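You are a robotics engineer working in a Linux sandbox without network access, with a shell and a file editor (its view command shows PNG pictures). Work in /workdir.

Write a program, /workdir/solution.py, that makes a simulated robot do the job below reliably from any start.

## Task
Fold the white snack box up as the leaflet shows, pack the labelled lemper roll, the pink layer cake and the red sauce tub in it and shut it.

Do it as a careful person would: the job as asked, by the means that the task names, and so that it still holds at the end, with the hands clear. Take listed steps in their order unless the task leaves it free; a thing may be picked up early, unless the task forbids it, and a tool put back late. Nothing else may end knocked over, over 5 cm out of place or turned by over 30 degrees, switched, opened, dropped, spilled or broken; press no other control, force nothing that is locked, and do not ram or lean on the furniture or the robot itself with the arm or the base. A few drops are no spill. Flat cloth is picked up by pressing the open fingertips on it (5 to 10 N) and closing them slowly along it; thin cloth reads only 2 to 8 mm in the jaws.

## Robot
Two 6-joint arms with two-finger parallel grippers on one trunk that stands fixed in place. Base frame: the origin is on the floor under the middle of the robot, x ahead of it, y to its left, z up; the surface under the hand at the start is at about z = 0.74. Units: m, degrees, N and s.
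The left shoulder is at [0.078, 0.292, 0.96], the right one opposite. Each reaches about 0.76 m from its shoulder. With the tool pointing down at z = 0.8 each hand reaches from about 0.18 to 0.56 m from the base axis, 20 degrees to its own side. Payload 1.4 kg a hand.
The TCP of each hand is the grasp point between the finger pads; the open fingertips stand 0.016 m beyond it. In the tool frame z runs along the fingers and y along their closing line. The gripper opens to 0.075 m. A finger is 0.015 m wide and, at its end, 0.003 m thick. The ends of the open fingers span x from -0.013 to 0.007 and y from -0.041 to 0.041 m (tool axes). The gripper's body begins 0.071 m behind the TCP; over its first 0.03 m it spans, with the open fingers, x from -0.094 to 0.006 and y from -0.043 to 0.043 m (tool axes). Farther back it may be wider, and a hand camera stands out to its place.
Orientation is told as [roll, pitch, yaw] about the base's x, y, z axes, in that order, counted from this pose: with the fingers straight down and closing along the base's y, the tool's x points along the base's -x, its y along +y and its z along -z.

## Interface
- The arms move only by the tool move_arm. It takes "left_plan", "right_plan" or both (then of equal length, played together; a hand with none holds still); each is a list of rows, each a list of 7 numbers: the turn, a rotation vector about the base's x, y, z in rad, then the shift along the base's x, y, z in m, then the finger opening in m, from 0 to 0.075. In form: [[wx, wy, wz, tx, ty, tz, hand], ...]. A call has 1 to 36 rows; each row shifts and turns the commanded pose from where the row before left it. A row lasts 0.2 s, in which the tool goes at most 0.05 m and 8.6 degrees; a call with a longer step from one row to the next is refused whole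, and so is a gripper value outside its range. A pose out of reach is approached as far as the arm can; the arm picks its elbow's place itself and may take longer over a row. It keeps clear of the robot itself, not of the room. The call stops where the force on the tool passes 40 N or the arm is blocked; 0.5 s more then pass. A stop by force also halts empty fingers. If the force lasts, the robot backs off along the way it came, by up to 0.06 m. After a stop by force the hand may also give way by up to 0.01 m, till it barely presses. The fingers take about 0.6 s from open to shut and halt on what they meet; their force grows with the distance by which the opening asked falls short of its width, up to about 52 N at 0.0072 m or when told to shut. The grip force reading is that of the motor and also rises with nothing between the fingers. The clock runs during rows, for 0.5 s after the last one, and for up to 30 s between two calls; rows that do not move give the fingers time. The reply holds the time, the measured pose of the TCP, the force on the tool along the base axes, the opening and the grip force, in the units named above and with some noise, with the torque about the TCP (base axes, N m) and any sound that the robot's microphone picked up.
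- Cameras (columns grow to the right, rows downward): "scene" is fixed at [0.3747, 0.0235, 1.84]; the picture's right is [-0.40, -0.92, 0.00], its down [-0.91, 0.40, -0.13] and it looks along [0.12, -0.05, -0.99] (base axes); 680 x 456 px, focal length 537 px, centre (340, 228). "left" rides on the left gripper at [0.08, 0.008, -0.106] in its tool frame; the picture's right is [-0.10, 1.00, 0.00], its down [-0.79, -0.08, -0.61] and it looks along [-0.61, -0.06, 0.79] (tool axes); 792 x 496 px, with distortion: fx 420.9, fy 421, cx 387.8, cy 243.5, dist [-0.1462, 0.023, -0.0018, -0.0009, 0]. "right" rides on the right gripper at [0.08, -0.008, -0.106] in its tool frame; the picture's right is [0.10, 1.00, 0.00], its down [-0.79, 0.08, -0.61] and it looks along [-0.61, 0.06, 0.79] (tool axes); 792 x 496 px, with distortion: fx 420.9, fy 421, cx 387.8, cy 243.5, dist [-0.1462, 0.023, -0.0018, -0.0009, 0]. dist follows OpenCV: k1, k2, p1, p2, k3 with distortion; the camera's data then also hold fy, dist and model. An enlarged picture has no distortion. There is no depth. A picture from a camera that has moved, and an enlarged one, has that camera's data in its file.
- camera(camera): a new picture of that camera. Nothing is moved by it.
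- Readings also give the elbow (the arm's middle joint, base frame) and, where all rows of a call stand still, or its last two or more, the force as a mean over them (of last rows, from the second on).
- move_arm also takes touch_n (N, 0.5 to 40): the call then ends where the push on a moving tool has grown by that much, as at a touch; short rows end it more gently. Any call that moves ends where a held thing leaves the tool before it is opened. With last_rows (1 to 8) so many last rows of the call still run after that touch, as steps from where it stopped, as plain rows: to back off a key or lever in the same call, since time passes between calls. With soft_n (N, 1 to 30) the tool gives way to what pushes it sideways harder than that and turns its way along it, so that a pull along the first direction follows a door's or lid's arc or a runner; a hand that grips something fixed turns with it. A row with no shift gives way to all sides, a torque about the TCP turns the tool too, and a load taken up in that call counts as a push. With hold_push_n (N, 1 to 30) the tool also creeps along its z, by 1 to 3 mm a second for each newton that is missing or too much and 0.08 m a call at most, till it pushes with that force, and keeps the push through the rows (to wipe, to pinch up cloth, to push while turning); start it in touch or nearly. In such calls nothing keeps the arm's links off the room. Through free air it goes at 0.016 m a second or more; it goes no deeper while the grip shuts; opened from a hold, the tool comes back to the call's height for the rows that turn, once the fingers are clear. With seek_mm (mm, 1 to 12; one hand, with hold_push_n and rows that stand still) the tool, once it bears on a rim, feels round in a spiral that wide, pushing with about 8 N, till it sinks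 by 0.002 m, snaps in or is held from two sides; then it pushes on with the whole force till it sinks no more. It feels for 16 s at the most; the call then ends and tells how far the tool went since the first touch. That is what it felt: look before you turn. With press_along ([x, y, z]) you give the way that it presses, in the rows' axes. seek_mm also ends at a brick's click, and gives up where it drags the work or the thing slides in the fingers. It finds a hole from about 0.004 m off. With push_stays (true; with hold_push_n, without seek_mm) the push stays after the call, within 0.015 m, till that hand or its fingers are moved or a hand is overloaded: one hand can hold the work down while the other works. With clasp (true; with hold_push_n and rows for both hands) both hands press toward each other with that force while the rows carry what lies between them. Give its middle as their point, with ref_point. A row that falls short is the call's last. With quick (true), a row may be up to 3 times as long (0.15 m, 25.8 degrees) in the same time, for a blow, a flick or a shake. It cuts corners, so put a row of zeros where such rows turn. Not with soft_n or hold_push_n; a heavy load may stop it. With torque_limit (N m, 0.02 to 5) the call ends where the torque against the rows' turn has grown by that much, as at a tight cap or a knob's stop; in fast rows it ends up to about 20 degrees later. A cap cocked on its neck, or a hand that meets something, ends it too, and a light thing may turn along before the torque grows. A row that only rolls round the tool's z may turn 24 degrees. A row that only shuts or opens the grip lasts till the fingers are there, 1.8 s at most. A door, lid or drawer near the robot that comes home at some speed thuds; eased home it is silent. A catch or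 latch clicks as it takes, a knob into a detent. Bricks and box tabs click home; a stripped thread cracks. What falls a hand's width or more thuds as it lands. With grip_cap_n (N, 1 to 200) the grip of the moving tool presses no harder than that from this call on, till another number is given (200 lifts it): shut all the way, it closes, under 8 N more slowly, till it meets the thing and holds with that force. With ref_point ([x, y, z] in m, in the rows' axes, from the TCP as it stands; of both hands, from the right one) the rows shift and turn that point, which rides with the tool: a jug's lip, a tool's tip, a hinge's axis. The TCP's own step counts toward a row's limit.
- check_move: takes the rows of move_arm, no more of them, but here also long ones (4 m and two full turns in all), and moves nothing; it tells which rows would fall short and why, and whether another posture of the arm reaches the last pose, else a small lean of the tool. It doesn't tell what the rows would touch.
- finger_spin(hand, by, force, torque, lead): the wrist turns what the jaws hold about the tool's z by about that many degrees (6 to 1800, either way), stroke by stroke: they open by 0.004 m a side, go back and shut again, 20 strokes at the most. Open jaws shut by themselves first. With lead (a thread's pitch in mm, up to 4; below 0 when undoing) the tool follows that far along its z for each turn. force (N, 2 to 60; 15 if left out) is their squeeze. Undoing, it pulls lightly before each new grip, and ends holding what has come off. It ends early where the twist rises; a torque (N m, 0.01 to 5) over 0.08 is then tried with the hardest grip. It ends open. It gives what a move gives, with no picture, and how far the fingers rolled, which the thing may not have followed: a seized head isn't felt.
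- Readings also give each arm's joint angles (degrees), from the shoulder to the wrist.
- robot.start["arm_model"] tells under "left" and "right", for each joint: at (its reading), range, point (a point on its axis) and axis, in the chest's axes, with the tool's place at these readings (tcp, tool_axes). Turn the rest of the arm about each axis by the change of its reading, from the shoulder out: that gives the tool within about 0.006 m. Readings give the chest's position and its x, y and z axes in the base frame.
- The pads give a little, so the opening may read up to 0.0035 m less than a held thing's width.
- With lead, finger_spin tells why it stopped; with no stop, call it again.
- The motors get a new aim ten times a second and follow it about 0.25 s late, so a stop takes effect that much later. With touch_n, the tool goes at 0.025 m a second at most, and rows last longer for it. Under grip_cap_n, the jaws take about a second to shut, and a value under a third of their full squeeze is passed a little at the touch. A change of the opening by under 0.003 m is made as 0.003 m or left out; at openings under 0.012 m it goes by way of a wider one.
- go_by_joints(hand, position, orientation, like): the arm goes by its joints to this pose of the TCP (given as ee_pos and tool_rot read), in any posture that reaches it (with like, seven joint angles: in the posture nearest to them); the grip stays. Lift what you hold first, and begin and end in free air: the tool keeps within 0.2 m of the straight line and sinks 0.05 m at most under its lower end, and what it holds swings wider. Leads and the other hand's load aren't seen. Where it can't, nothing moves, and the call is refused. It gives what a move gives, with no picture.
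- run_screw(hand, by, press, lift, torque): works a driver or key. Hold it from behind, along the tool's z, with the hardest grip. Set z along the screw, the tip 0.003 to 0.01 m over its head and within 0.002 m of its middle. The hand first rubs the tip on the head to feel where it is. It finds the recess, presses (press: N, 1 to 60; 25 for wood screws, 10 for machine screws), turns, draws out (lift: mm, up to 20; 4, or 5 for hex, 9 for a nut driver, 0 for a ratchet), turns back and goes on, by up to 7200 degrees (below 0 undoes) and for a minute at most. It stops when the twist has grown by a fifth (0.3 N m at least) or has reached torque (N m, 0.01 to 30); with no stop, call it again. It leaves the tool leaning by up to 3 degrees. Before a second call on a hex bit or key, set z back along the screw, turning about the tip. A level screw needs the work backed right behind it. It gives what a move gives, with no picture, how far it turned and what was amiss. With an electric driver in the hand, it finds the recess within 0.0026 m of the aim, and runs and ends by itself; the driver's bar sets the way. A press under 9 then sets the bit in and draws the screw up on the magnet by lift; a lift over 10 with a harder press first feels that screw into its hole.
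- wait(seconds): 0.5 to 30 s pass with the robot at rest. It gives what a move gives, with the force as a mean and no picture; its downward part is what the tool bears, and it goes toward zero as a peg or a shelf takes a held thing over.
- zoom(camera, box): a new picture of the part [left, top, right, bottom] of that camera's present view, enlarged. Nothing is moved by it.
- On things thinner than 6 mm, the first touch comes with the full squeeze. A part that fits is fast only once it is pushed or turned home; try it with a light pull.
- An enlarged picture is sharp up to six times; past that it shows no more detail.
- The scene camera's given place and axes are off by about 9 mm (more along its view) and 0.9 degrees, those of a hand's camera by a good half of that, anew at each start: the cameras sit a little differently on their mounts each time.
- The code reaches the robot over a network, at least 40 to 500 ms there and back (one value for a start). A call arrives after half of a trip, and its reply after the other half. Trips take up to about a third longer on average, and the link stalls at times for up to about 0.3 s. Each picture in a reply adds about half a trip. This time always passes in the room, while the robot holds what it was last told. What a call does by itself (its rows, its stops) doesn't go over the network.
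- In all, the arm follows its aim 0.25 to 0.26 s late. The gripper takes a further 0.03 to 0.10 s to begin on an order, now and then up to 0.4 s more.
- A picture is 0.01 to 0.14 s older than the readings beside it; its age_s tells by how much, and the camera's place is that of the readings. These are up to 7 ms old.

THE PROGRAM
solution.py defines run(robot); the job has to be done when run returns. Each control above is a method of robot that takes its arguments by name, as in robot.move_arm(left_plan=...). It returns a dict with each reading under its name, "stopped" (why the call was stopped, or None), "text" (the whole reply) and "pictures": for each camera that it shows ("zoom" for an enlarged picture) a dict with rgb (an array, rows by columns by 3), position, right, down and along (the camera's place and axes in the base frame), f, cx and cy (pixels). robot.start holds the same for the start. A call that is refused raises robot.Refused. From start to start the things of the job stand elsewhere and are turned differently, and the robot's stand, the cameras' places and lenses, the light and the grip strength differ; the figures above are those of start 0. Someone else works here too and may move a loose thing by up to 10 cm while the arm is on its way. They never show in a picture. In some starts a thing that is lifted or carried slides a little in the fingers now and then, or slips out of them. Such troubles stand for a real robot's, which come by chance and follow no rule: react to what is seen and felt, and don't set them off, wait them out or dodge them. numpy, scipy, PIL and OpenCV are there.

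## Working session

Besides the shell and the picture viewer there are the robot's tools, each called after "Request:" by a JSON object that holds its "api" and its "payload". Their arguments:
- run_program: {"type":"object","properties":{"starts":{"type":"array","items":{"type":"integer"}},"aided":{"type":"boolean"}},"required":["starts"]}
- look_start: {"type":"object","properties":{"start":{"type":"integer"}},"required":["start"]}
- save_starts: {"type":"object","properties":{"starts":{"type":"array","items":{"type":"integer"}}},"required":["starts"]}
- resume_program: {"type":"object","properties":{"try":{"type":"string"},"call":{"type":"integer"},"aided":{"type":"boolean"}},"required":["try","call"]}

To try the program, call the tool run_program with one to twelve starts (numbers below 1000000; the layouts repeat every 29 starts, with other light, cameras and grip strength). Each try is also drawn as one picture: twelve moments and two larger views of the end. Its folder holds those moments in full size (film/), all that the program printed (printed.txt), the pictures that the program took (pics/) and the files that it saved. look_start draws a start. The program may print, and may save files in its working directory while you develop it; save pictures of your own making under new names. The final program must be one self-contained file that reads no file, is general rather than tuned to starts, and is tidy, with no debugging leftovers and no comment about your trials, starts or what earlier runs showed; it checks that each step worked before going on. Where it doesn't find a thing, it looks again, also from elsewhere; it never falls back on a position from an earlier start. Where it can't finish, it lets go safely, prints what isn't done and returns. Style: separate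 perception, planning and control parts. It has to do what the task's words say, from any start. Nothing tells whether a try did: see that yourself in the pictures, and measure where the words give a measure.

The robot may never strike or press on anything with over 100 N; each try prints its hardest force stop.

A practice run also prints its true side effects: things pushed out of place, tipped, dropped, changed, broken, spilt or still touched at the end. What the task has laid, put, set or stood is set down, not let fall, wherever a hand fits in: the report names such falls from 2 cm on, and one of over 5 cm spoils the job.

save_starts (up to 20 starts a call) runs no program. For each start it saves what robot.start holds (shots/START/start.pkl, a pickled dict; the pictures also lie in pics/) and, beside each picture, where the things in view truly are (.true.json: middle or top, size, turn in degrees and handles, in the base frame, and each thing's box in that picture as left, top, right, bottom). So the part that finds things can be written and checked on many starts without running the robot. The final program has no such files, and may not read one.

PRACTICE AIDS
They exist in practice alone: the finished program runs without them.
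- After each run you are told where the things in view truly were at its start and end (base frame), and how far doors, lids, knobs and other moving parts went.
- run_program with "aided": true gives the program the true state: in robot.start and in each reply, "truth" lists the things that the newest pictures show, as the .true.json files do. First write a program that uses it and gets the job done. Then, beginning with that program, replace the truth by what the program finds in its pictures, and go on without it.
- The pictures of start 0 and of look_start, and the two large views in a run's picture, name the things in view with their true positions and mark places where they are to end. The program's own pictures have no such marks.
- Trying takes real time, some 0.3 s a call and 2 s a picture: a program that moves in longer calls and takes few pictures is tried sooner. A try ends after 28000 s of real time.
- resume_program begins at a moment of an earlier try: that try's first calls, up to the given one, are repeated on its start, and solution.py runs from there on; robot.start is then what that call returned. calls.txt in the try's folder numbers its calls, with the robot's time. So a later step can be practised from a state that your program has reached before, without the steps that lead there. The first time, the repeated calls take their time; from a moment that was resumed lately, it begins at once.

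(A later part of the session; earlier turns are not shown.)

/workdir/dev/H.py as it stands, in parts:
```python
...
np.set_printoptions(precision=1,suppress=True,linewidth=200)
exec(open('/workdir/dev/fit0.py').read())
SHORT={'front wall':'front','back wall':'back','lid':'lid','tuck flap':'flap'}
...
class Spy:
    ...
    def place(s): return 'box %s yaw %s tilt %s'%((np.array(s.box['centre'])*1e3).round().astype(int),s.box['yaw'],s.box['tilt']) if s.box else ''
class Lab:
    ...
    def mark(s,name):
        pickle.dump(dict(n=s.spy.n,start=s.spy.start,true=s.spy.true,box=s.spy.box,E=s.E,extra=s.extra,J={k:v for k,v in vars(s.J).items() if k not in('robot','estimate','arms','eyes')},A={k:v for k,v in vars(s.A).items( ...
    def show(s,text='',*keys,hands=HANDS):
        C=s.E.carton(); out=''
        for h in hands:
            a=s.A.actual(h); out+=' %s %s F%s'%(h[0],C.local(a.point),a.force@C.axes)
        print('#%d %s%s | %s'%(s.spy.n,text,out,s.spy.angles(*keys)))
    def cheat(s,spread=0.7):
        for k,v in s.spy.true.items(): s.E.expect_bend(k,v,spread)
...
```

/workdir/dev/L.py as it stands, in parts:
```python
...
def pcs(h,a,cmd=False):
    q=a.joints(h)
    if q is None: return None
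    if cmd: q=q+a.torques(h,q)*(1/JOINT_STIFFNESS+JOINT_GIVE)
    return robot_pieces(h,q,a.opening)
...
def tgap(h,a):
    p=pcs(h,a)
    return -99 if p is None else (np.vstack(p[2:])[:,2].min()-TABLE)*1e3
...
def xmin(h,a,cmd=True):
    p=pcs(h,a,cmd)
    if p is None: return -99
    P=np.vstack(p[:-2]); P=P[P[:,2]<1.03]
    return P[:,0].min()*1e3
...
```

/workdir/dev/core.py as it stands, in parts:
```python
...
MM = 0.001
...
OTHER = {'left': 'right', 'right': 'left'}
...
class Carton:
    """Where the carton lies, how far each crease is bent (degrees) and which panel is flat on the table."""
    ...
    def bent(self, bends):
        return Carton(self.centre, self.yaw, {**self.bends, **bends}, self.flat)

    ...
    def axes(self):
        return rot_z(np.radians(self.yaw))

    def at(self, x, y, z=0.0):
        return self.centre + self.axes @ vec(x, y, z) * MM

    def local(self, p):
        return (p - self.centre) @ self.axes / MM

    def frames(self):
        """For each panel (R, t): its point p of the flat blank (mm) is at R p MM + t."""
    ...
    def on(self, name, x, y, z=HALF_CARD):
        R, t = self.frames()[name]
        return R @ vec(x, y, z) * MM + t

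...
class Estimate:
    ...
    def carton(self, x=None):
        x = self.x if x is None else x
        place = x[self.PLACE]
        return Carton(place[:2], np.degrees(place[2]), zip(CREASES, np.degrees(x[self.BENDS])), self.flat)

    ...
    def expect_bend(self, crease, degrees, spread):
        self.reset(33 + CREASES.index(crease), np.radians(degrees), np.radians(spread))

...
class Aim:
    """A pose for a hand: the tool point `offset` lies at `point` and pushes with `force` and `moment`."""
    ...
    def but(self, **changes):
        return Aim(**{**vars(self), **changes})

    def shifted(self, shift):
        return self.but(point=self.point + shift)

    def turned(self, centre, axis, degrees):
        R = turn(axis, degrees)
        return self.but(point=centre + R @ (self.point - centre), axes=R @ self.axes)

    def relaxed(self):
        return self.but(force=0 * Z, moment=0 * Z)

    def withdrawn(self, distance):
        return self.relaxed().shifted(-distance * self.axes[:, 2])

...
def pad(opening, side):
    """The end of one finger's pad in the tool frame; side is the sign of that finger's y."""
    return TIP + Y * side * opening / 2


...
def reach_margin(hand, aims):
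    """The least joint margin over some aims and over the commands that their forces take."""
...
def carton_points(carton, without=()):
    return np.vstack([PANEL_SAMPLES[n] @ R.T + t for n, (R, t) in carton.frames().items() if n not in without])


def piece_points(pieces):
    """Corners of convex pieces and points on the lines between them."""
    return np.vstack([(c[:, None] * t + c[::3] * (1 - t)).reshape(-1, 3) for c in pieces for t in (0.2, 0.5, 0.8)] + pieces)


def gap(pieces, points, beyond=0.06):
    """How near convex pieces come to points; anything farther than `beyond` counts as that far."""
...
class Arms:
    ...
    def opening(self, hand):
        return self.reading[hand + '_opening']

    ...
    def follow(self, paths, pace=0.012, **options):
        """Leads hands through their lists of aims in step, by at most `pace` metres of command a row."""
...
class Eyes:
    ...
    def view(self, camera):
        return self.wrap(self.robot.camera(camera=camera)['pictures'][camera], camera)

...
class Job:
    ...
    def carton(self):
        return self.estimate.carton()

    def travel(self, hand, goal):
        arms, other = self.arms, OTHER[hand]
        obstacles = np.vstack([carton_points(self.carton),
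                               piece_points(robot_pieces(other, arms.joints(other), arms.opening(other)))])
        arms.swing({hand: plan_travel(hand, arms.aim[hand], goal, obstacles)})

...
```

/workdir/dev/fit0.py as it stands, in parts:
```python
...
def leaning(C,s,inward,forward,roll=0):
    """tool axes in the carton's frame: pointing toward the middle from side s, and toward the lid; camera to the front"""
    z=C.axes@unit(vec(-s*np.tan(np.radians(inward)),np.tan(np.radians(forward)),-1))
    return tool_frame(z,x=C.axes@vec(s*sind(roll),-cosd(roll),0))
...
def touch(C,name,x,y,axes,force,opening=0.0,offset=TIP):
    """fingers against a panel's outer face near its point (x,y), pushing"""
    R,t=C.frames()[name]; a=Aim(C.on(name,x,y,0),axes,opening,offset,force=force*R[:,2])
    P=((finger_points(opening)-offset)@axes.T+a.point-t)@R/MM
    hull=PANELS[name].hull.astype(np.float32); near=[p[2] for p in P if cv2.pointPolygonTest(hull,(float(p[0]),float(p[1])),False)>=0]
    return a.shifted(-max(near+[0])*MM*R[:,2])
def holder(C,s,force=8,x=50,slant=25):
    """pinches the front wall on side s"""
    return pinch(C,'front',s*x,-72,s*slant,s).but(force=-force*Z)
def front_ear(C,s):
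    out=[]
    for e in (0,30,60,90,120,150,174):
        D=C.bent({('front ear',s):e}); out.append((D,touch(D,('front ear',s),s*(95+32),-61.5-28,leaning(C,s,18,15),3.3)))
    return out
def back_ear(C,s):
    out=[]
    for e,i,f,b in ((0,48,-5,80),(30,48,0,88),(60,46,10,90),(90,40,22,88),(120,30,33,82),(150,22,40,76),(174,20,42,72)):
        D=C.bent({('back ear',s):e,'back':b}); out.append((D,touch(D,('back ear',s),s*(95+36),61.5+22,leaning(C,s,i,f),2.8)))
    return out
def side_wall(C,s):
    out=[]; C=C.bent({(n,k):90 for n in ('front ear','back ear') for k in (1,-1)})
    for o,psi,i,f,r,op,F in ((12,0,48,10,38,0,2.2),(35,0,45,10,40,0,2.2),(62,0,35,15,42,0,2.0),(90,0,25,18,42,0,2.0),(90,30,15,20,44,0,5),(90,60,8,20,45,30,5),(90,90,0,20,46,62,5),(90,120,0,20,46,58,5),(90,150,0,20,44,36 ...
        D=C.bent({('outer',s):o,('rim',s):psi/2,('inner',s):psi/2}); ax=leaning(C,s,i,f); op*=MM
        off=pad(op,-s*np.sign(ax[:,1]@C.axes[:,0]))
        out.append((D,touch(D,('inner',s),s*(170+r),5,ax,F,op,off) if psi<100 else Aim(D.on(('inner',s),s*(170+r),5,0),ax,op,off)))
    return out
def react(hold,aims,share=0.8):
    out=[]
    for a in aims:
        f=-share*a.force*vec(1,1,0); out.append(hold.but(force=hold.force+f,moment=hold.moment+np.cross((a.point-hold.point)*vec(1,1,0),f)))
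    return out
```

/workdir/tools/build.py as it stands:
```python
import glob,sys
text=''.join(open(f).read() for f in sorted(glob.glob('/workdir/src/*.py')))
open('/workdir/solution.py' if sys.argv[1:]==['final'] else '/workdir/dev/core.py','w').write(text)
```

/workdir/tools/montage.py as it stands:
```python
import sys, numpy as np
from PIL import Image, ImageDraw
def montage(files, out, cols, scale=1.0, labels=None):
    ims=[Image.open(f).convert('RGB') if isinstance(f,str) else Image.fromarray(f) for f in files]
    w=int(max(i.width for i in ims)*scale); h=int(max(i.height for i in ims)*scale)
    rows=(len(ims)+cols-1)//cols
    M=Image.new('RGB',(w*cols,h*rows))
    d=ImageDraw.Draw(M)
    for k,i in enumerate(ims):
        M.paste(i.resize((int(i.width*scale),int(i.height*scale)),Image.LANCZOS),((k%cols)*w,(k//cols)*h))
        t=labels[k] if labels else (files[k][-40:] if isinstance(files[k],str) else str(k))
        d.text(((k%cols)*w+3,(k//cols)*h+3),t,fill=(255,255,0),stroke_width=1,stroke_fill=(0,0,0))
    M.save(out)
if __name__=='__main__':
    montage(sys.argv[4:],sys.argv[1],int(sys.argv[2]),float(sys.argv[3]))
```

```bash
cd /workdir
cat >> dev/L.py <<'E'
def margins(h,D,a,hold,without,ahead=None):
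    r=reach_margin(h,[a])
    if r<0: return (r,0,0,0,0)
    pts=carton_points(D,without); p=pcs(h,a)
    return (r,min(xmin(h,a),xmin(h,a,False)),tgap(h,a),gap(p,pts,0.03)*1e3,99 if hold is None else gap(pcs(h,a,True),hold,0.06)*1e3)
def optimise(h,make,P,hold,without,want=(20,200,20,18,45),scale=(10,10,10,6,12),smooth=0.004,steps=(12,6,3),free=None):
    """make(i,p)->(D,aim); coordinate descent on the rows of P"""
    P=np.array(P,float); cache={}; hp=None if hold is None else piece_points(pcs(OTHER[h],hold))
    def cost(i,p):
        k=(i,*p)
        if k not in cache:
            D,a=make(i,p); m=np.array(margins(h,D,a,hp,without)); cache[k]=(np.sum((np.maximum(want-m,0)/scale)**2),m)
        return cache[k][0]
    total=lambda P:sum(cost(i,p) for i,p in enumerate(P))+smooth*np.sum(np.diff(P,axis=0)**2)/4
    best=total(P); n=len(P)
    groups=[[i] for i in range(n)]+[list(range(i)) for i in range(2,n+1)]+[list(range(i,n)) for i in range(1,n-1)]
    for st in steps:
        better=True
        while better:
            better=False
            for g in groups:
                for j in (range(P.shape[1]) if free is None else free):
                    for d in (st,-st):
                        Q=P.copy(); Q[g,j]+=d; c=total(Q)
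                        if c<best-1e-3: best,P,better=c,Q,True
    print('cost %.2f'%best)
    for i,p in enumerate(P): print('  ',p.round().astype(int).tolist(),cache[(i,*p)][1].round().astype(int))
    return P
E
cat > /tmp/t3.py <<'E'
import sys; sys.path.insert(0,'/workdir/dev')
from L import *
s=1; C=Carton((0.43,0),270).bent({'front':90,'back':79,('front ear',1):100}); H=holder(C,-1,8,65,30)
ST=((0,75),(30,85),(60,88),(90,85),(120,80),(150,74),(174,68))
def make(i,p):
    e,b=ST[i]; D=C.bent({('back ear',s):e,'back':b}); return D,touch(D,('back ear',s),s*(95+36),61.5+24,leaning(C,s,*p),2.8)
t=time.time()
optimise('right',make,[(48,-5,r) for r in (-30,)*2]+[(40,20,-30)]*2+[(25,40,-30)]*3,H,(('back ear',1),'back')) if sys.argv[1]=='a' else optimise('right',make,[(48,-5,r) for r in (30,)*2]+[(40,20,30)]*2+[(25,40,30)]*3,H,(('back ear',1),'back'))
print(time.time()-t)
E
(python3 /tmp/t3.py a > /tmp/a.txt &  sleep 1; python3 /tmp/t3.py b > /tmp/b.txt; wait); cat /tmp/a.txt /tmp/b.txt
```

```text
cost 2.24
   [45, 37, -21] [ 50 351  31  18  60]
   [45, 37, -21] [ 50 308  41  18  60]
   [43, 38, -21] [ 48 285  43  18  60]
   [40, 41, -21] [ 43 280  45  18  60]
   [37, 40, -21] [ 47 287  51  14  60]
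   [34, 40, -21] [ 51 301  54  15  60]
   [31, 40, -39] [ 49 320  51  13  38]
3.029759645462036
cost 2.08
   [54, 25, 27] [ 37 369  23  19  60]
   [57, 28, 30] [ 34 326  23  18  60]
   [58, 32, 30] [ 35 305  19  16  60]
   [49, 38, 30] [ 48 294  18  13  60]
   [43, 37, 45] [ 49 312  22  15  60]
   [34, 40, 30] [ 54 308  30  16  60]
   [37, 40, 36] [ 57 331  23  16  60]
1.988396167755127
```

```bash
cd /workdir; python3 - <<'E'
s=open('dev/fit0.py').read()
a=s.index('def back_ear'); b=s.index('def side_wall')
s=s[:a]+'''def back_ear(C,s):
    out=[]; b0=C.bends['back']
    for e,i,f,b in ((0,46,28,b0),(20,46,30,85),(55,44,34,88),(90,40,40,85),(120,37,40,78),(145,34,41,72),(168,32,42,66)):
        D=C.bent({('back ear',s):e,'back':b}); out.append((D,touch(D,('back ear',s),s*(95+38),61.5+22,leaning(C,s,i,f,-21),2.6)))
    return out
'''+s[b:]
open('dev/fit0.py','w').write(s)
E
cat > solution.py <<'E'
import sys; sys.path.insert(0,'/workdir/dev')
from H import *
def run(robot):
    L=Lab(robot,'poseA'); A,E,I,J=L.A,L.E,L.I,L.J; K=('back','front','lid'); C=E.carton()
    H=A.aim['right']; S=[a for _,a in front_ear(C,-1)]; k=('front ear',-1); ex,ey=C.axes[:,0],C.axes[:,1]
    s0=S[0].relaxed().shifted(-0.012*ey)
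    J.travel('left',s0.withdrawn(0.06)); a=S[-1].relaxed()
    W=[s0]+S+[a,a.shifted(0.01*ey),a.shifted(0.01*ey).withdrawn(0.08)]
    A.follow({'left':W,'right':react(H,W)}); I.view('scene'); L.show('off',k,*K); print(L.spy.place()); E.expect_bend(k,100,3)
    L.mark('fe1')
    k=('back ear',-1); S=[a for _,a in back_ear(C,-1)]; s0=S[0].relaxed().shifted(0.008*ey)
    J.travel('left',s0.shifted(-0.05*ex+0.01*Z)); A.follow({'left':[s0]}); I.view('left'); I.view('scene'); L.show('at',k,*K)
    for a in S:
        A.follow({'left':[a],'right':react(H,[a])}); L.show('ear',k,*K); print('    ',C.local(a.point),L.spy.place())
    a=S[-1].relaxed(); A.follow({'left':[a,a.shifted(-0.01*ey),a.shifted(-0.01*ey).withdrawn(0.08)],'right':[H]}); I.view('scene'); L.show('off',k,*K); print(L.spy.place())
    L.mark('be1')
E
python3 tools/dry.py
```

```text
dry ok 12 calls 83 rows
```

Request:
{"api": "resume_program", "payload": {"try": "runs/040_start28", "call": 77, "aided": true}}

```text
start 28: the program ran to its end; ended at 197 s after 16 calls; force stops 0; side effects: sb box front is still touched; picture: runs/041_start28/film.png
truly, at the start (base frame, m): white snack box middle [0.458, -0.008, 0.741], turned 179.0 degrees; labelled lemper roll middle [0.538, 0.311, 0.757], turned -80.0 degrees; white snack box inside top [0.458, -0.012, 0.743], turned 179.0 degrees; pink layer cake middle [0.326, 0.187, 0.751], turned 53.0 degrees; red sauce tub middle [0.518, -0.384, 0.753], turned -85.0 degrees; white snack box right lid wing middle [0.343, -0.192, 0.741], turned to 0.0 degrees (shut 90.0, open 0.0); white snack box right back ear middle [0.334, -0.097, 0.741], turned to 0.0 degrees (shut 90.0, open 0.0); white snack box lid middle [0.454, -0.194,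 0.741], turned to -0.0 degrees (shut 90.0, open 0.0); white snack box back wall middle [0.456, -0.102, 0.741], turned to -0.0 degrees (shut 90.0, open 0.0); white snack box tuck flap middle [0.452, -0.283, 0.741], turned to -0.0 degrees (shut 90.0, open 0.0); white snack box right front ear middle [0.338, 0.088, 0.741], turned to -0.0 degrees (shut 90.0, open 0.0); white snack box right outer wall middle [0.327, -0.005, 0.741], turned to 0.0 degrees (shut 90.0, open 0.0); white snack box right wall top middle [0.292, -0.004, 0.741], turned to 0.0 degrees (shut 90.0, open 0.0); white snack box right inner wall middle [0.256, -0.003, 0.741], turned to 0.0 degrees (shut 90.0, open 0.0); white snack box left lid wing middle [0.565, -0.197, 0.741], turned to 0.0 degrees (shut 90.0, open 0.0); white snack box front wall middle [0.461, 0.086, 0.741], turned to 0.0 degrees (shut 90.0, open 0.0)
truly, at the end (base frame, m): white snack box middle [0.432, -0.002, 0.741], turned -90.0 degrees; labelled lemper roll middle [0.538, 0.311, 0.757], turned -80.0 degrees; white snack box inside top [0.436, -0.002, 0.743], turned -90.0 degrees; pink layer cake middle [0.327, 0.188, 0.751], turned 55.0 degrees; red sauce tub middle [0.518, -0.384, 0.753], turned -85.0 degrees; white snack box right front ear middle [0.37, -0.124, 0.773], turned to 1.3 degrees (shut 90.0, open 0.0); white snack box left front ear middle [0.398, 0.093, 0.773], turned to 88.6 degrees (shut 90.0, open 0.0); white snack box front wall middle [0.37, -0.002, 0.774], turned to 88.7 degrees (shut 90.0, open 0.0); white snack box left back ear middle [0.487, 0.094, 0.782], turned to 85.7 degrees (shut 90.0, open 0.0); white snack box right outer wall middle [0.431, -0.133, 0.742], turned to 0.2 degrees (shut 90.0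, open 0.0); white snack box left outer wall middle [0.433, 0.129, 0.742], turned to 0.2 degrees (shut 90.0, open 0.0); white snack box right wall top middle [0.431, -0.169, 0.742], turned to -0.1 degrees (shut 90.0, open 0.0); white snack box left wall top middle [0.433, 0.164, 0.742], turned to 0.0 degrees (shut 90.0, open 0.0); white snack box left lid wing middle [0.559, 0.108, 0.849], turned to 1.4 degrees (shut 90.0, open 0.0); white snack box back wall middle [0.51, -0.003, 0.769], turned to 58.7 degrees (shut 90.0, open 0.0); white snack box left inner wall middle [0.433, 0.2, 0.742], turned to -0.0 degrees (shut 90.0, open 0.0)
truly, parts that move: white snack box right lid wing turns from 90 (shut) to 0 (open) degrees: 0 at the start, 0 to 0.2 on the way, 0.2 at the end; white snack box right back ear turns from 90 (shut) to 0 (open) degrees: 0 at the start, -1.5 to 0 on the way, -1.4 at the end; white snack box lid turns from 90 (shut) to 0 (open) degrees: -0 at the start, -0 to 0.3 on the way, -0 at the end; white snack box back wall turns from 90 (shut) to 0 (open) degrees: -0 at the start, -0 to 88 on the way, 58.7 at the end; white snack box tuck flap turns from 90 (shut) to 0 (open) degrees: -0 at the start, -0 to -0 on the way, -0 at the end; white snack box right front ear turns from 90 (shut) to 0 (open) degrees: -0 at the start, -0 to 1.4 on the way, 1.3 at the end; white snack box right outer wall turns from 90 (shut) to 0 (open) degrees: 0 at the start, 0 to 0.2 on the way, 0.2 at the end; white snack box right wall top turns from 90 (shut) to 0 (open) degrees: 0 at the start, -0.1 to 0 on the way, -0.1 at the end
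#80 off l [-87.4 -51.7 101.2] F[-0.7 -0.3  1.6] r [ 63.9 -61.5  12.6] F[ 0.3 -0.4 -7.4] | fe-=88.6 back=67.3 front=88.8 lid=-0.0?
box [432  -2 741] yaw -91.0 tilt 0
MARK fe1 80
#84 at l [-131.9  109.6   13. ] F[ 0.3  0.3 -0.9] r [ 63.9 -61.3  12.7] F[ 0.3 -0.4 -7.4] | be-=1.3 back=67.3 front=88.9 lid=-0.0?
#85 ear l [-128.7   93.4    8.1] F[-0.2 -0.8  0.5] r [ 65.4 -61.1  12.5] F[ 0.7  1.6 -7.3] | be-=4.8 back=68.6 front=89.3 lid=-0.0?
     [-133.   101.3    8.8] box [433  -3 741] yaw -91.0 tilt 0
#86 ear l [-129.5   52.9   18.6] F[-0.6 -0.9  0.9] r [ 65.4 -61.5  12.2] F[-0.1  1.6 -7.3] | be-=27.6 back=88.0 front=89.5 lid=-0.0?
     [-136.4   66.1   23.2] box [432  -3 742] yaw -91.0 tilt 0
#87 ear l [-117.9   28.8   22.4] F[ 0.3 -0.9  0.9] r [ 63.4 -62.7  12.6] F[-1.2  0.9 -7.4] | be-=65.3 back=88.0 front=89.4 lid=-0.0?
     [-124.2   36.4   24.4] box [432  -2 742] yaw -90.0 tilt 0
#88 ear l [-93.9  22.   27.7] F[-0.2 -0.5  1.4] r [ 63.6 -62.5  12.4] F[-2.  -0.3 -7.5] | be-=98.5 back=80.7 front=88.9 lid=-0.0?
     [-102.    25.6   26.7] box [432  -2 742] yaw -90.0 tilt 0
#89 ear l [-72.7  32.8  34.5] F[0.5 0.5 0.2] r [ 63.3 -62.4  12.7] F[-1.9 -1.3 -7.8] | be-=126.5 back=73.0 front=88.6 lid=-0.0
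     [-79.1  32.2  30.2] box [432  -2 741] yaw -90.0 tilt 0
#90 ear l [-61.7  53.5  40.6] F[ 1.4  1.6 -1.6] r [ 63.1 -62.2  12.9] F[-1.4 -2.  -7.9] | be-=147.3 back=60.1 front=88.4 lid=-0.0
     [-65.7  45.1  30. ] box [432  -2 741] yaw -90.0 tilt 0
#91 ear l [-57.9  66.7  34.3] F[ 1.2  2.4 -2.4] r [ 62.9 -62.2  12.9] F[-0.5 -2.2 -7.8] | be-=164.1 back=52.6 front=88.4 lid=-0.0
     [-58.6  59.9  26.3] box [432  -2 741] yaw -90.0 tilt 0
#93 off l [-89.2   3.1  80.2] F[-2.3 -2.3  2.7] r [ 64.3 -60.9  12.9] F[ 0.2 -0.4 -7.6] | be-=85.7 back=58.7 front=88.7 lid=-0.0?
box [432  -2 741] yaw -90.0 tilt 0
MARK be1 93
```

```bash
cd /workdir; ls runs/041_start28/film runs/041_start28/pics | tr '\n' ' '; python3 -c "
from PIL import Image
im=Image.open('runs/041_start28/film.png'); print(im.size)"
```

```text
runs/041_start28/film: 00_147s.png 01_158s.png 02_158s.png 03_167s.png 04_180s.png 05_181s.png 06_181s.png 07_185s.png 08_196s.png 09_196s.png 10_196s.png 11_197s.png  runs/041_start28/pics: 104_zoom.json 104_zoom.png 108_scene.json 108_scene.png 111_left.json 111_left.png 112_scene.json 112_scene.png 122_scene.json 122_scene.png (1280, 1000)
```

View /workdir/runs/041_start28/film.png

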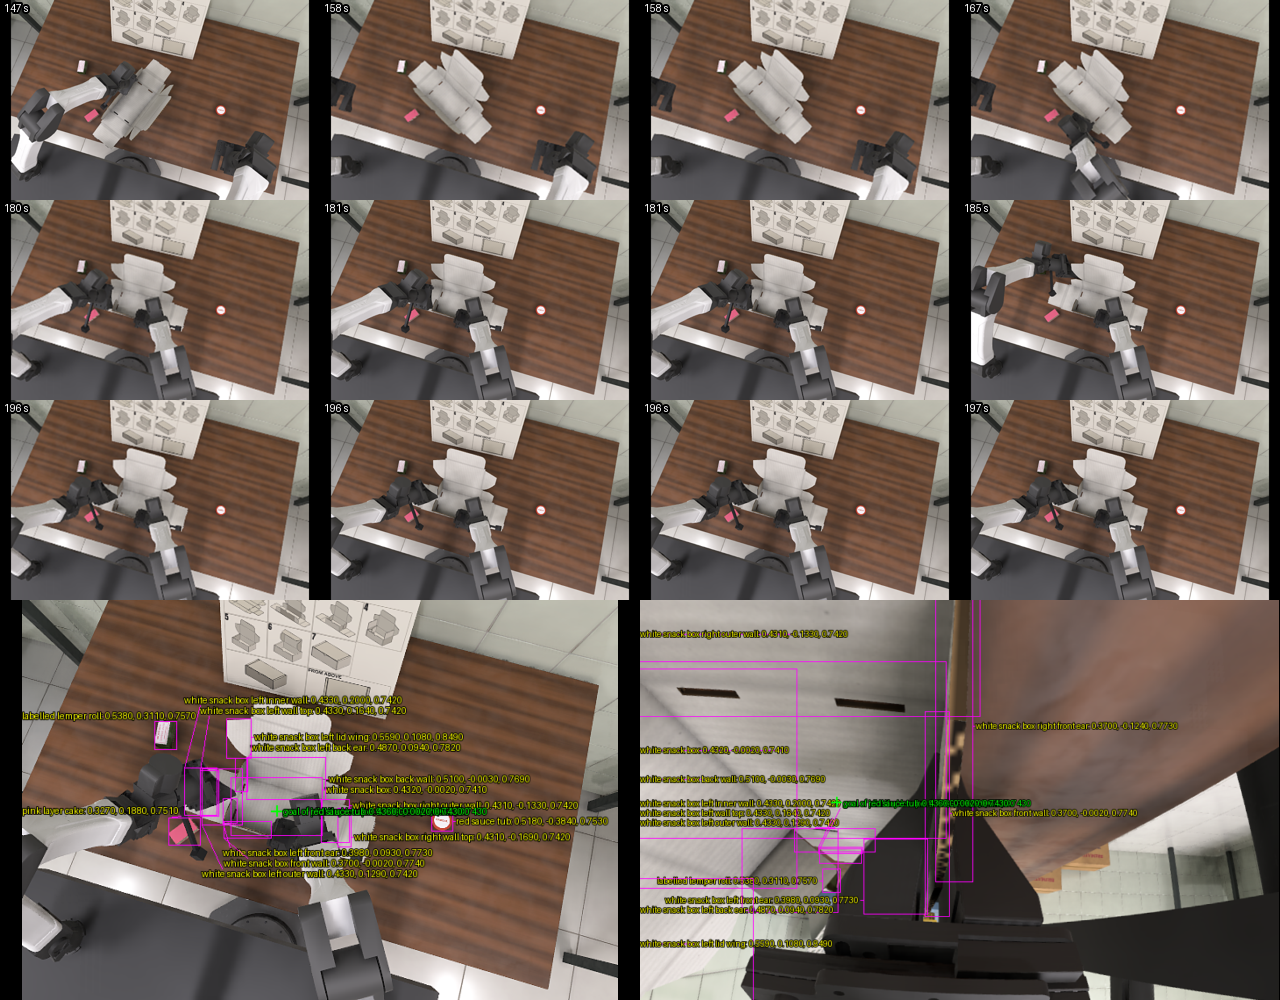

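```bash
cd /workdir; cat > /tmp/t4.py <<'E'
import sys; sys.path.insert(0,'/workdir/dev')
from L import *
s=1; C=Carton((0.43,0),270).bent({'front':90,'back':79,('front ear',1):90,('back ear',1):90}); H=holder(C,-1,8,65,30)
ST=(40,55,70,82,92)
def make(i,p):
    D=C.bent({'back':ST[i]}); return D,touch(D,('wing',s),s*122,178,leaning(C,s,*p),1.0)
P=optimise('right',make,[(55,10,-20)]*5,H,(('wing',1),))
print([C.local(make(i,p)[1].point).round() for i,p in enumerate(P)])
C=C.bent({'back':75})
SW=((10,0,38,0,2.2),(35,0,40,0,2.2),(62,0,42,0,2.0),(90,0,42,0,2.0),(90,30,44,0,5),(90,60,45,30,5),(90,90,42,54,5),(90,120,42,52,5),(90,141,62,50,3),(90,180,50,9,0))
def make(i,p):
    o,psi,r,op,F=SW[i]; D=C.bent({('outer',s):o,('rim',s):min(psi,90),('inner',s):max(psi-90,0)}); ax=leaning(C,s,*p) if i<6 else leaning(C,s,0,p[1],0); op*=MM
    off=pad(op,-s*np.sign(ax[:,1]@C.axes[:,0]))
    return D,(touch(D,('inner',s),s*(170+r),5,ax,F,op,off) if psi<100 else Aim(D.on(('inner',s),s*(170+r),5,0),ax,op,off))
P=optimise('right',make,[(48,10,0),(45,10,0),(35,15,0),(25,18,0),(15,20,0),(8,20,0)]+[(0,20,0)]*4,H,(('inner',1),('outer',1),('rim',1),('front ear',1),('back ear',1)),free=(1,2))
print([C.local(make(i,p)[1].point).round() for i,p in enumerate(P)])
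E
python3 /tmp/t4.py
```

```text
cost 0.00
   [55, 22, -20] [ 26 461  54  30  60]
   [55, 22, -20] [ 35 441  83  30  60]
   [55, 22, -20] [ 35 412 106  30  60]
   [55, 22, -20] [ 36 384 118  30  60]
   [55, 22, -20] [ 36 359 123  30  60]
[array([122., 173.,  50.]), array([122., 154.,  79.]), array([122., 126., 102.]), array([122.,  99., 114.]), array([122.,  74., 119.])]
cost 3.01
   [48, 4, 6] [ 38 319  10  30  60]
   [45, 10, 6] [ 41 308  79  30  60]
   [35, 15, 6] [ 54 296 139  30  60]
   [25, 18, 6] [ 62 287 167  30  60]
   [15, 20, 6] [ 58 278 171  30  60]
   [8, 20, 6] [ 56 275 155  30  50]
   [0, 20, 6] [ 53 273 136  30  60]
   [0, 20, 6] [ 60 282 112  30  54]
   [0, 17, 6] [ 60 288  86  14  46]
   [0, 17, 6] [ 62 288  84  12  60]
[array([212.,   5., -11.]), array([198.,   5.,  54.]), array([158.,   5.,  99.]), array([102.,   5., 115.]), array([ 76.,   5., 113.]), array([55.,  5., 96.]), array([50.,  5., 70.]), array([54.,  5., 47.]), array([51.,  5., 19.]), array([90.,  5., 17.])]
```

```bash
cd /workdir; python3 - <<'E'
s=open('dev/fit0.py').read()
a=s.index('def side_wall'); b=s.index('def react')
s=s[:a]+'''def nudge(C,s):
    out=[]
    for b,F in ((38,0),(55,0.4),(70,0.7),(82,1.0),(92,1.5)):
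        D=C.bent({'back':b}); out.append((D,touch(D,('wing',s),s*122,178,leaning(C,s,55,22,-20),F)))
    return out
def side_wall(C,s):
    out=[]; ex=s*C.axes[:,0]
    for o,psi,i,f,r,op,F,rad in ((14,0,48,8,48,0,1.0,0.8),(25,0,47,10,45,0,1.9,1.2),(42,0,43,12,42,0,1.9,0.6),(65,0,35,15,42,0,1.9,0),(90,0,22,18,44,0,2.5,0),
            (90,30,12,20,46,0,4.5,0),(90,60,5,20,46,28,4.5,0),(90,90,0,20,42,54,4.5,0),(90,120,0,20,42,52,4,0)):
        D=C.bent({('outer',s):o,('rim',s):min(psi,90),('inner',s):max(psi-90,0)}); ax=leaning(C,s,i,f); op*=MM
        off=pad(op,-s*np.sign(ax[:,1]@C.axes[:,0]))
        a=touch(D,('inner',s),s*(170+r),0,ax,F,op,off)
        out.append((D,a.but(force=a.force-rad*(D.frames()['inner',s][0]@(s*X)))))
    return out
'''+s[b:]
open('dev/fit0.py','w').write(s)
E
cat > solution.py <<'E'
import sys; sys.path.insert(0,'/workdir/dev')
from H import *
def run(robot):
    L=Lab(robot,'be1'); A,E,I,J=L.A,L.E,L.I,L.J; K=('back','front'); L.cheat(); C=E.carton(); s=-1; h='left'; o='right'
    H=A.aim[o]; ex,ey=s*C.axes[:,0],C.axes[:,1]
    S=[a for _,a in nudge(C,s)]
    J.travel(h,S[0].shifted(0.05*ex)); A.follow({h:S},pace=0.02); I.view('scene'); L.show('pushed',*K,hands=[h])
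    A.follow({h:[S[-2].relaxed(),S[-3].relaxed().shifted(0.02*ex),S[-3].relaxed().shifted(0.05*ex)]}); L.show('nudged',*K,hands=[h]); L.cheat(); C=E.carton()
    S=[a for _,a in side_wall(C,s)]; s0=S[0].relaxed(); K=(('outer',s),('rim',s),('inner',s),('front ear',s),('back ear',s))+K
    J.travel(h,s0.shifted(0.035*ex+0.01*Z))
    T=H.relaxed().turned(C.at(-150*s,0),ey,-6*s)
    A.follow({o:[H.relaxed(),T]}); I.view(h); I.view('scene'); L.show('tilted',*K); print(L.spy.place()); L.mark('sidetilt')
    A.follow({h:[s0.shifted(0.03*ex),s0]}); L.show('under',*K,hands=[h])
    A.follow({h:[S[0]],o:[H.relaxed(),H]}); L.show('hooked',*K,hands=[h])
    for a in S[1:]:
        A.follow({h:[a],o:react(H,[a])}); I.view('scene'); L.show('side',*K,hands=[h]); print('    ',C.local(a.point),L.spy.place())
    I.view(h); L.mark('side120')
    ax=S[-1].axes
    def mid(x,z,op,F): return Aim(C.at(s*x,0,z),ax,op*MM,force=F)
    for a in (mid(77,32,50,-2*Z),mid(77,18,48,-1*Z),mid(86,18,28,0*Z),mid(94,18,10,0*Z)):
        A.follow({h:[a],o:[H]}); I.view('scene'); L.show('down',*K,hands=[h])
    A.follow({h:[a.but(opening=0.0)]},grip_cap_n=25); L.show('pinch',*K,hands=[h]); print(A.opening(h)); I.view(h)
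    A.follow({h:[a.but(opening=0.03),a.but(opening=0.03).withdrawn(0.09)]}); I.view(h); I.view('scene'); L.show('off',*K,hands=[h])
E
python3 tools/dry.py
```

```text
dry ok 21 calls 105 rows
```

Request:
{"api": "resume_program", "payload": {"try": "runs/041_start28", "call": 93, "aided": true}}

```text
start 28: the program ran to its end; ended at 242 s after 40 calls; force stops 0; side effects: sb box front is still touched; sb box left inner is still touched; picture: runs/042_start28/film.png
truly, at the start (base frame, m): white snack box middle [0.458, -0.008, 0.741], turned 179.0 degrees; labelled lemper roll middle [0.538, 0.311, 0.757], turned -80.0 degrees; white snack box inside top [0.458, -0.012, 0.743], turned 179.0 degrees; pink layer cake middle [0.326, 0.187, 0.751], turned 53.0 degrees; red sauce tub middle [0.518, -0.384, 0.753], turned -85.0 degrees; white snack box right lid wing middle [0.343, -0.192, 0.741], turned to 0.0 degrees (shut 90.0, open 0.0); white snack box right back ear middle [0.334, -0.097, 0.741], turned to 0.0 degrees (shut 90.0, open 0.0); white snack box lid middle [0.454, -0.194, 0.741], turned to -0.0 degrees (shut 90.0, open 0.0); white snack box back wall middle [0.456, -0.102, 0.741], turned to -0.0 degrees (shut 90.0, open 0.0); white snack box tuck flap middle [0.452, -0.283, 0.741], turned to -0.0 degrees (shut 90.0, open 0.0); white snack box right front ear middle [0.338, 0.088, 0.741], turned to -0.0 degrees (shut 90.0, open 0.0); white snack box right outer wall middle [0.327, -0.005, 0.741], turned to 0.0 degrees (shut 90.0, open 0.0); white snack box right wall top middle [0.292, -0.004, 0.741], turned to 0.0 degrees (shut 90.0, open 0.0); white snack box right inner wall middle [0.256, -0.003, 0.741], turned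 to 0.0 degrees (shut 90.0, open 0.0); white snack box left lid wing middle [0.565, -0.197, 0.741], turned to 0.0 degrees (shut 90.0, open 0.0); white snack box front wall middle [0.461, 0.086, 0.741], turned to 0.0 degrees (shut 90.0, open 0.0)
truly, at the end (base frame, m): white snack box middle [0.432, -0.007, 0.742], turned -91.0 degrees; labelled lemper roll middle [0.538, 0.311, 0.757], turned -80.0 degrees; white snack box inside top [0.436, -0.007, 0.743], turned -91.0 degrees; pink layer cake middle [0.327, 0.188, 0.751], turned 55.0 degrees; red sauce tub middle [0.518, -0.384, 0.753], turned -85.0 degrees; white snack box left inner wall middle [0.433, 0.091, 0.825], turned to 32.9 degrees (shut 90.0, open 0.0); white snack box right front ear middle [0.369, -0.128, 0.773], turned to 1.3 degrees (shut 90.0, open 0.0); white snack box left wall top middle [0.433, 0.118, 0.803], turned to 48.2 degrees (shut 90.0, open 0.0); white snack box front wall middle [0.37, -0.006, 0.774], turned to 89.5 degrees (shut 90.0, open 0.0); white snack box left front ear middle [0.399, 0.089, 0.773], turned to 88.6 degrees (shut 90.0, open 0.0); white snack box right outer wall middle [0.43, -0.138, 0.742], turned to 0.6 degrees (shut 90.0, open 0.0); white snack box left outer wall middle [0.433, 0.106, 0.771], turned to 64.5 degrees (shut 90.0, open 0.0); white snack box left back ear middle [0.473, 0.09, 0.777], turned to 85.7 degrees (shut 90.0, open 0.0); white snack box right wall top middle [0.43, -0.173, 0.742], turned to 1.2 degrees (shut 90.0, open 0.0); white snack box left lid wing middle [0.515, 0.104, 0.866], turned to 1.4 degrees (shut 90.0, open 0.0); white snack box right back ear middle [0.498, -0.13, 0.772], turned to -1.4 degrees (shut 90.0, open 0.0)
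truly, parts that move: white snack box right lid wing turns from 90 (shut) to 0 (open) degrees: 0 at the start, 0 to 0.2 on the way, 0.2 at the end; white snack box right back ear turns from 90 (shut) to 0 (open) degrees: 0 at the start, -1.5 to 0 on the way, -1.4 at the end; white snack box lid turns from 90 (shut) to 0 (open) degrees: -0 at the start, -0 to 0.5 on the way, 0.5 at the end; white snack box back wall turns from 90 (shut) to 0 (open) degrees: -0 at the start, -0 to 88 on the way, 81.3 at the end; white snack box tuck flap turns from 90 (shut) to 0 (open) degrees: -0 at the start, -0 to -0 on the way, -0 at the end; white snack box right front ear turns from 90 (shut) to 0 (open) degrees: -0 at the start, -0 to 1.3 on the way, 1.3 at the end; white snack box right outer wall turns from 90 (shut) to 0 (open) degrees: 0 at the start, 0 to 2.1 on the way, 0.6 at the end; white snack box right wall top turns from 90 (shut) to 0 (open) degrees: 0 at the start, -0.1 to 1.9 on the way, 1.2 at the end
| o-=0.2 r-=0.0 i-=-0.0 fe-=88.6 be-=85.7? back=79.7 front=89.0
box [431  -4 754] yaw -90.0 tilt 5
MARK sidetilt 101
#102 under l [-219.7   -1.3    8.4] F[-0.2  0.2  0.5] | o-=0.2 r-=0.0 i-=-0.0 fe-=88.6 be-=85.7? back=79.7 front=89.0
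#103 hooked l [-217.    -0.8   10.5] F[0.2 0.1 1.1] | o-=7.3 r-=3.7 i-=3.3 fe-=88.5 be-=85.7 back=79.7? front=89.2
#105 side l [-207.8    0.9   38.1] F[1.  0.  0.8] | o-=14.4 r-=9.2 i-=8.4 fe-=88.5 be-=85.7 back=79.7? front=89.3
     [-211.4   -0.    35. ] box [432  -7 742] yaw -91.0 tilt 0
#107 side l [-187.1    1.4   71.8] F[ 0.7 -0.2  0.6] | o-=30.4 r-=10.8 i-=9.8 fe-=88.5 be-=85.7 back=79.7? front=89.3
     [-191.2    0.    68.3] box [432  -7 742] yaw -91.0 tilt 0
#109 side l [-147.     0.4  103.6] F[ 0.2 -0.3  1.2] | o-=58.1 r-=7.6 i-=6.8 fe-=88.5 be-=85.7 back=79.7? front=89.3
     [-152.2    0.   101.9] box [432  -7 742] yaw -91.0 tilt 0
#111 side l [-93.6  -1.  118.4] F[ 0.3 -0.   0.9] | o-=86.0 r-=7.0 i-=6.2 fe-=89.3 be-=88.5 back=79.7? front=89.2
     [-102.9    0.   117.3] box [432  -7 742] yaw -91.0 tilt 0
#113 side l [-66.6  -2.5 114.5] F[ 2.1  0.2 -1.4] | o-=90.4 r-=20.0 i-=13.6 fe-=90.1 be-=90.8 back=79.7? front=89.2
     [-76.   -0.  114.6] box [432  -7 742] yaw -91.0 tilt 0
#115 side l [-41.6  -2.2  98.1] F[ 0.2  0.3 -3.3] | o-=90.4 r-=49.3 i-=14.6 fe-=90.0 be-=93.2 back=79.7? front=89.2
     [-54.7   0.   96.6] box [432  -7 741] yaw -91.0 tilt 0
#117 side l [-44.7  -2.9  70.6] F[-0.7  0.6 -4.5] | o-=85.8 r-=74.9 i-=21.3 fe-=89.2 be-=90.0 back=79.7 front=89.3
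     [-49.5  -0.   70.3] box [432  -7 741] yaw -91.0 tilt 0
#119 side l [-47.9  -1.1  69.4] F[ -0.1   3.5 -12.4] | o-=85.1 r-=73.8 i-=26.3 fe-=89.2 be-=88.4 back=79.8 front=89.3
     [-53.4  -0.   48.6] box [432  -7 741] yaw -91.0 tilt 0
MARK side120 120
#122 down l [-74.7  -2.3  68.3] F[  2.3   6.2 -18.8] | o-=85.1 r-=73.9 i-=26.3 fe-=89.2 be-=88.5 back=80.0 front=89.3
#124 down l [-75.   -2.3  68.3] F[  3.4   8.6 -24.4] | o-=86.3 r-=74.0 i-=26.3 fe-=89.3 be-=89.4 back=80.0 front=89.3
#126 down l [-80.2  -1.9  68.5] F[  3.1   8.8 -23.8] | o-=90.4 r-=72.5 i-=27.1 fe-=91.4 be-=97.3 back=80.6 front=89.3
#128 down l [-86.4   0.4  68.5] F[  2.9   8.8 -23.8] | o-=90.5 r-=69.8 i-=44.6 fe-=95.1 be-=96.1 back=80.7 front=89.2
#129 pinch l [-88.    0.3  68.4] F[  3.    8.8 -23.9] | o-=90.5 r-=70.5 i-=53.6 fe-=95.2 be-=95.2 back=81.3 front=89.2
0.0112
#133 off l [-94.9 -30.1  99.6] F[ 0.1 -0.4  1.4] | o-=64.5 r-=48.2 i-=32.9 fe-=88.6 be-=85.7 back=81.3? front=89.5
```

```bash
cd /workdir; head -8 runs/042_start28/printed.txt; ls runs/042_start28/pics | grep png | tr '\n' ' '; python3 tools/montage.py view/a.png 2 0.7 runs/042_start28/pics/*_left.png
```

```text
#96 pushed l [-120.7   66.3  114.4] F[-0.2 -0.3  0.5] | back=58.7? front=88.8
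#97 nudged l [-171.3  124.5  105.3] F[ 0.   0.2 -0.2] | back=80.2 front=88.8
#101 tilted l [-252.    -1.    19.8] F[-0.8  0.1  0.5] r [ 67.1 -62.5  18.4] F[ 0.7 -0.7  2.1] | o-=0.2 r-=0.0 i-=-0.0 fe-=88.6 be-=85.7? back=79.7 front=89.0
box [431  -4 754] yaw -90.0 tilt 5
MARK sidetilt 101
#102 under l [-219.7   -1.3    8.4] F[-0.2  0.2  0.5] | o-=0.2 r-=0.0 i-=-0.0 fe-=88.6 be-=85.7? back=79.7 front=89.0
#103 hooked l [-217.    -0.8   10.5] F[0.2 0.1 1.1] | o-=7.3 r-=3.7 i-=3.3 fe-=88.5 be-=85.7 back=79.7? front=89.2
#105 side l [-207.8    0.9   38.1] F[1.  0.  0.8] | o-=14.4 r-=9.2 i-=8.4 fe-=88.5 be-=85.7 back=79.7? front=89.3
124_scene.png 127_scene.png 131_left.png 132_scene.png 136_scene.png 138_scene.png 140_scene.png 142_scene.png 144_scene.png 146_scene.png 148_scene.png 150_scene.png 151_left.png 153_scene.png 155_scene.png 157_scene.png 159_scene.png 161_left.png 163_left.png 164_scene.png 
```

View /workdir/view/a.png

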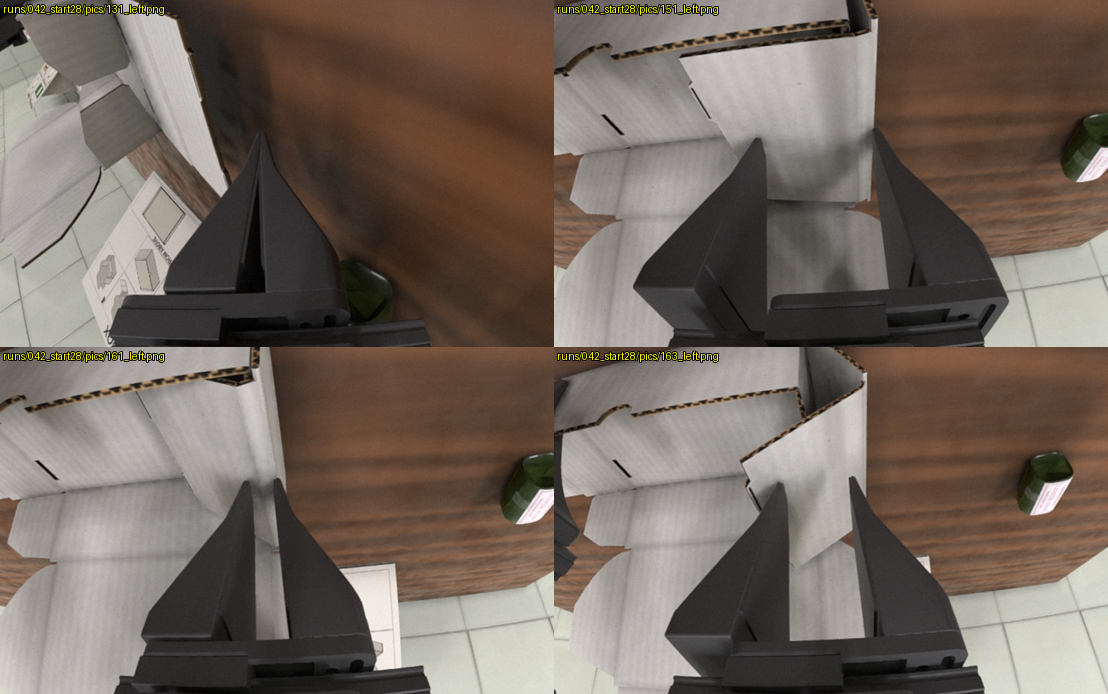

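```bash
cd /workdir; sed -i 's/(90,60,5,20,46,28,4.5,0),(90,90,0,20,42,54,4.5,0),(90,120,0,20,42,52,4,0)):/(90,60,5,20,44,36,4.5,0),(90,85,0,20,40,72,4.5,0)):/' dev/fit0.py
cat > solution.py <<'E'
import sys; sys.path.insert(0,'/workdir/dev')
from H import *
def run(robot):
    L=Lab(robot,'sidetilt'); A,E,I,J=L.A,L.E,L.I,L.J; K=('back','front'); C=E.carton(); s=-1; h='left'; o='right'
    H=holder(Carton((0.43,0),270).bent({'front':90}),1,8,65,30); ex,ey=s*C.axes[:,0],C.axes[:,1]
    S=[a for _,a in side_wall(C,s)]; s0=S[0].relaxed(); K=(('outer',s),('rim',s),('inner',s),('front ear',s),('back ear',s))+K
    A.follow({h:[s0.shifted(0.03*ex),s0]})
    A.follow({h:[S[0]],o:[H.relaxed(),H]})
    A.follow({h:S[1:],o:react(H,S[1:])}); L.show('side',*K,hands=[h]); L.mark('side90')
    ax=S[-1].axes
    def mid(x,z,op,F): return Aim(C.at(s*x,0,z),ax,op*MM,force=F)
    for a in (mid(84,55,72,-4*Z-ex),mid(75,45,56,-4*Z),mid(75,32,52,-2.5*Z),mid(75,18,50,-1.5*Z),mid(86,18,28,0*Z),mid(94,18,12,0*Z)):
        A.follow({h:[a],o:[H]}); L.show('down',*K,hands=[h])
    A.follow({h:[a.but(opening=0.0)]},grip_cap_n=25); L.show('pinch',*K,hands=[h]); print(A.opening(h)); I.view(h)
    A.follow({h:[a.but(opening=0.03),a.but(opening=0.03).withdrawn(0.09)]}); I.view(h); I.view('scene'); L.show('off',*K,hands=[h]); L.mark('side1')
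E
python3 tools/dry.py
```

```text
dry ok 11 calls 56 rows
```

Request:
{"api": "resume_program", "payload": {"try": "runs/042_start28", "call": 101, "aided": true}}

```text
start 28: the program crashed; ended at 228 s after 9 calls; force stops 0; side effects: sb box front is still touched; sb box left side is still touched; sb box left inner is still touched; picture: runs/043_start28/film.png
truly, at the start (base frame, m): white snack box middle [0.458, -0.008, 0.741], turned 179.0 degrees; labelled lemper roll middle [0.538, 0.311, 0.757], turned -80.0 degrees; white snack box inside top [0.458, -0.012, 0.743], turned 179.0 degrees; pink layer cake middle [0.326, 0.187, 0.751], turned 53.0 degrees; red sauce tub middle [0.518, -0.384, 0.753], turned -85.0 degrees; white snack box right lid wing middle [0.343, -0.192, 0.741], turned to 0.0 degrees (shut 90.0, open 0.0); white snack box right back ear middle [0.334, -0.097, 0.741], turned to 0.0 degrees (shut 90.0, open 0.0); white snack box lid middle [0.454, -0.194, 0.741], turned to -0.0 degrees (shut 90.0, open 0.0); white snack box back wall middle [0.456, -0.102, 0.741], turned to -0.0 degrees (shut 90.0, open 0.0); white snack box tuck flap middle [0.452, -0.283, 0.741], turned to -0.0 degrees (shut 90.0, open 0.0); white snack box right front ear middle [0.338, 0.088, 0.741], turned to -0.0 degrees (shut 90.0, open 0.0); white snack box right outer wall middle [0.327, -0.005, 0.741], turned to 0.0 degrees (shut 90.0, open 0.0); white snack box right wall top middle [0.292, -0.004, 0.741], turned to 0.0 degrees (shut 90.0, open 0.0); white snack box right inner wall middle [0.256, -0.003, 0.741], turned to 0.0 degrees (shut 90.0, open 0.0); white snack box left lid wing middle [0.565, -0.197, 0.741],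 turned to 0.0 degrees (shut 90.0, open 0.0); white snack box front wall middle [0.461, 0.086, 0.741], turned to 0.0 degrees (shut 90.0, open 0.0)
truly, at the end (base frame, m): white snack box middle [0.433, -0.007, 0.741], turned -91.0 degrees; labelled lemper roll middle [0.538, 0.311, 0.757], turned -80.0 degrees; white snack box inside top [0.437, -0.007, 0.743], turned -91.0 degrees; pink layer cake middle [0.327, 0.188, 0.751], turned 55.0 degrees; red sauce tub middle [0.518, -0.384, 0.753], turned -85.0 degrees; white snack box left outer wall middle [0.436, 0.091, 0.774], turned to 90.0 degrees (shut 90.0, open 0.0); white snack box left inner wall middle [0.435, 0.084, 0.777], turned to 112.4 degrees (shut 90.0, open 0.0); white snack box left front ear middle [0.401, 0.089, 0.773], turned to 89.6 degrees (shut 90.0, open 0.0); white snack box left wall top middle [0.435, 0.088, 0.808], turned to 64.8 degrees (shut 90.0, open 0.0); white snack box left back ear middle [0.474, 0.087, 0.776], turned to 90.2 degrees (shut 90.0, open 0.0); white snack box right front ear middle [0.369, -0.128, 0.773], turned to 1.3 degrees (shut 90.0, open 0.0); white snack box front wall middle [0.371, -0.005, 0.774], turned to 89.1 degrees (shut 90.0, open 0.0); white snack box right outer wall middle [0.43, -0.138, 0.742], turned to 0.7 degrees (shut 90.0, open 0.0); white snack box right wall top middle [0.429, -0.174, 0.742], turned to 1.2 degrees (shut 90.0, open 0.0); white snack box back wall middle [0.499, -0.009, 0.774], turned to 82.0 degrees (shut 90.0, open 0.0); white snack box left lid wing middle [0.514, 0.102, 0.866], turned to 1.5 degrees (shut 90.0, open 0.0)
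truly, parts that move: white snack box right lid wing turns from 90 (shut) to 0 (open) degrees: 0 at the start, 0 to 0 on the way, 0 at the end; white snack box right back ear turns from 90 (shut) to 0 (open) degrees: 0 at the start, -1.4 to 0 on the way, -1.4 at the end; white snack box lid turns from 90 (shut) to 0 (open) degrees: -0 at the start, -0 to 0.5 on the way, 0.5 at the end; white snack box back wall turns from 90 (shut) to 0 (open) degrees: -0 at the start, -0 to 82 on the way, 82 at the end; white snack box tuck flap turns from 90 (shut) to 0 (open) degrees: -0 at the start, -0 to -0 on the way, -0 at the end; white snack box right front ear turns from 90 (shut) to 0 (open) degrees: -0 at the start, -0 to 1.3 on the way, 1.3 at the end; white snack box right outer wall turns from 90 (shut) to 0 (open) degrees: 0 at the start, 0 to 2.1 on the way, 0.7 at the end; white snack box right wall top turns from 90 (shut) to 0 (open) degrees: 0 at the start, -0.1 to 1.9 on the way, 1.2 at the end
#104 side l [-45.1  -2.8  75.4] F[-0.6  0.6 -4.5] | o-=84.6 r-=75.8 i-=16.9 fe-=89.1 be-=88.2 back=79.5 front=89.2
MARK side90 104
#105 down l [-76.6  -4.   56.1] F[-0.   1.  -4.6] | o-=89.5 r-=66.6 i-=42.4 fe-=89.5 be-=96.2 back=80.1 front=89.1
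#106 down l [-73.8  -4.4  42.9] F[-0.4  0.4 -3.6] | o-=87.8 r-=69.1 i-=58.0 fe-=89.4 be-=89.6 back=80.6 front=89.1
#107 down l [-71.1  -2.5  34.5] F[-0.3  0.9 -3.9] | o-=87.8 r-=68.6 i-=65.3 fe-=89.4 be-=89.1 back=80.8 front=89.1
#108 down l [-72.7   0.7  21.8] F[-0.   0.7 -3.1] | o-=88.1 r-=67.3 i-=73.6 fe-=89.4 be-=89.1 back=80.9 front=89.1
#109 down l [-78.3   1.8  20.4] F[-0.8  0.3 -0.4] | o-=88.5 r-=66.0 i-=85.6 fe-=89.5 be-=89.2 back=81.1 front=89.1
  NOTE 110 stopped in row 1 (left hand): the held thing left the tool; the commanded pose is now the measured one
Traceback (most recent call last):
  File "solution.py", line 13, in run
    A.follow({h:[a],o:[H]}); L.show('down',*K,hands=[h])
    ~~~~~~~~^^^^^^^^^^^^^^^
  File "/workdir/dev/core.py", line 925, in follow
    self.play(steps, **options)
    ~~~~~~~~~^^^^^^^^^^^^^^^^^^
  File "/workdir/dev/core.py", line 958, in play
    raise Setback('the arm was held up: %s' % (self.reading['stopped'] or 'out of reach'))
core.Setback: the arm was held up: stopped in row 1 (left hand): the held thing left the tool; the commanded pose is now the measured one
```

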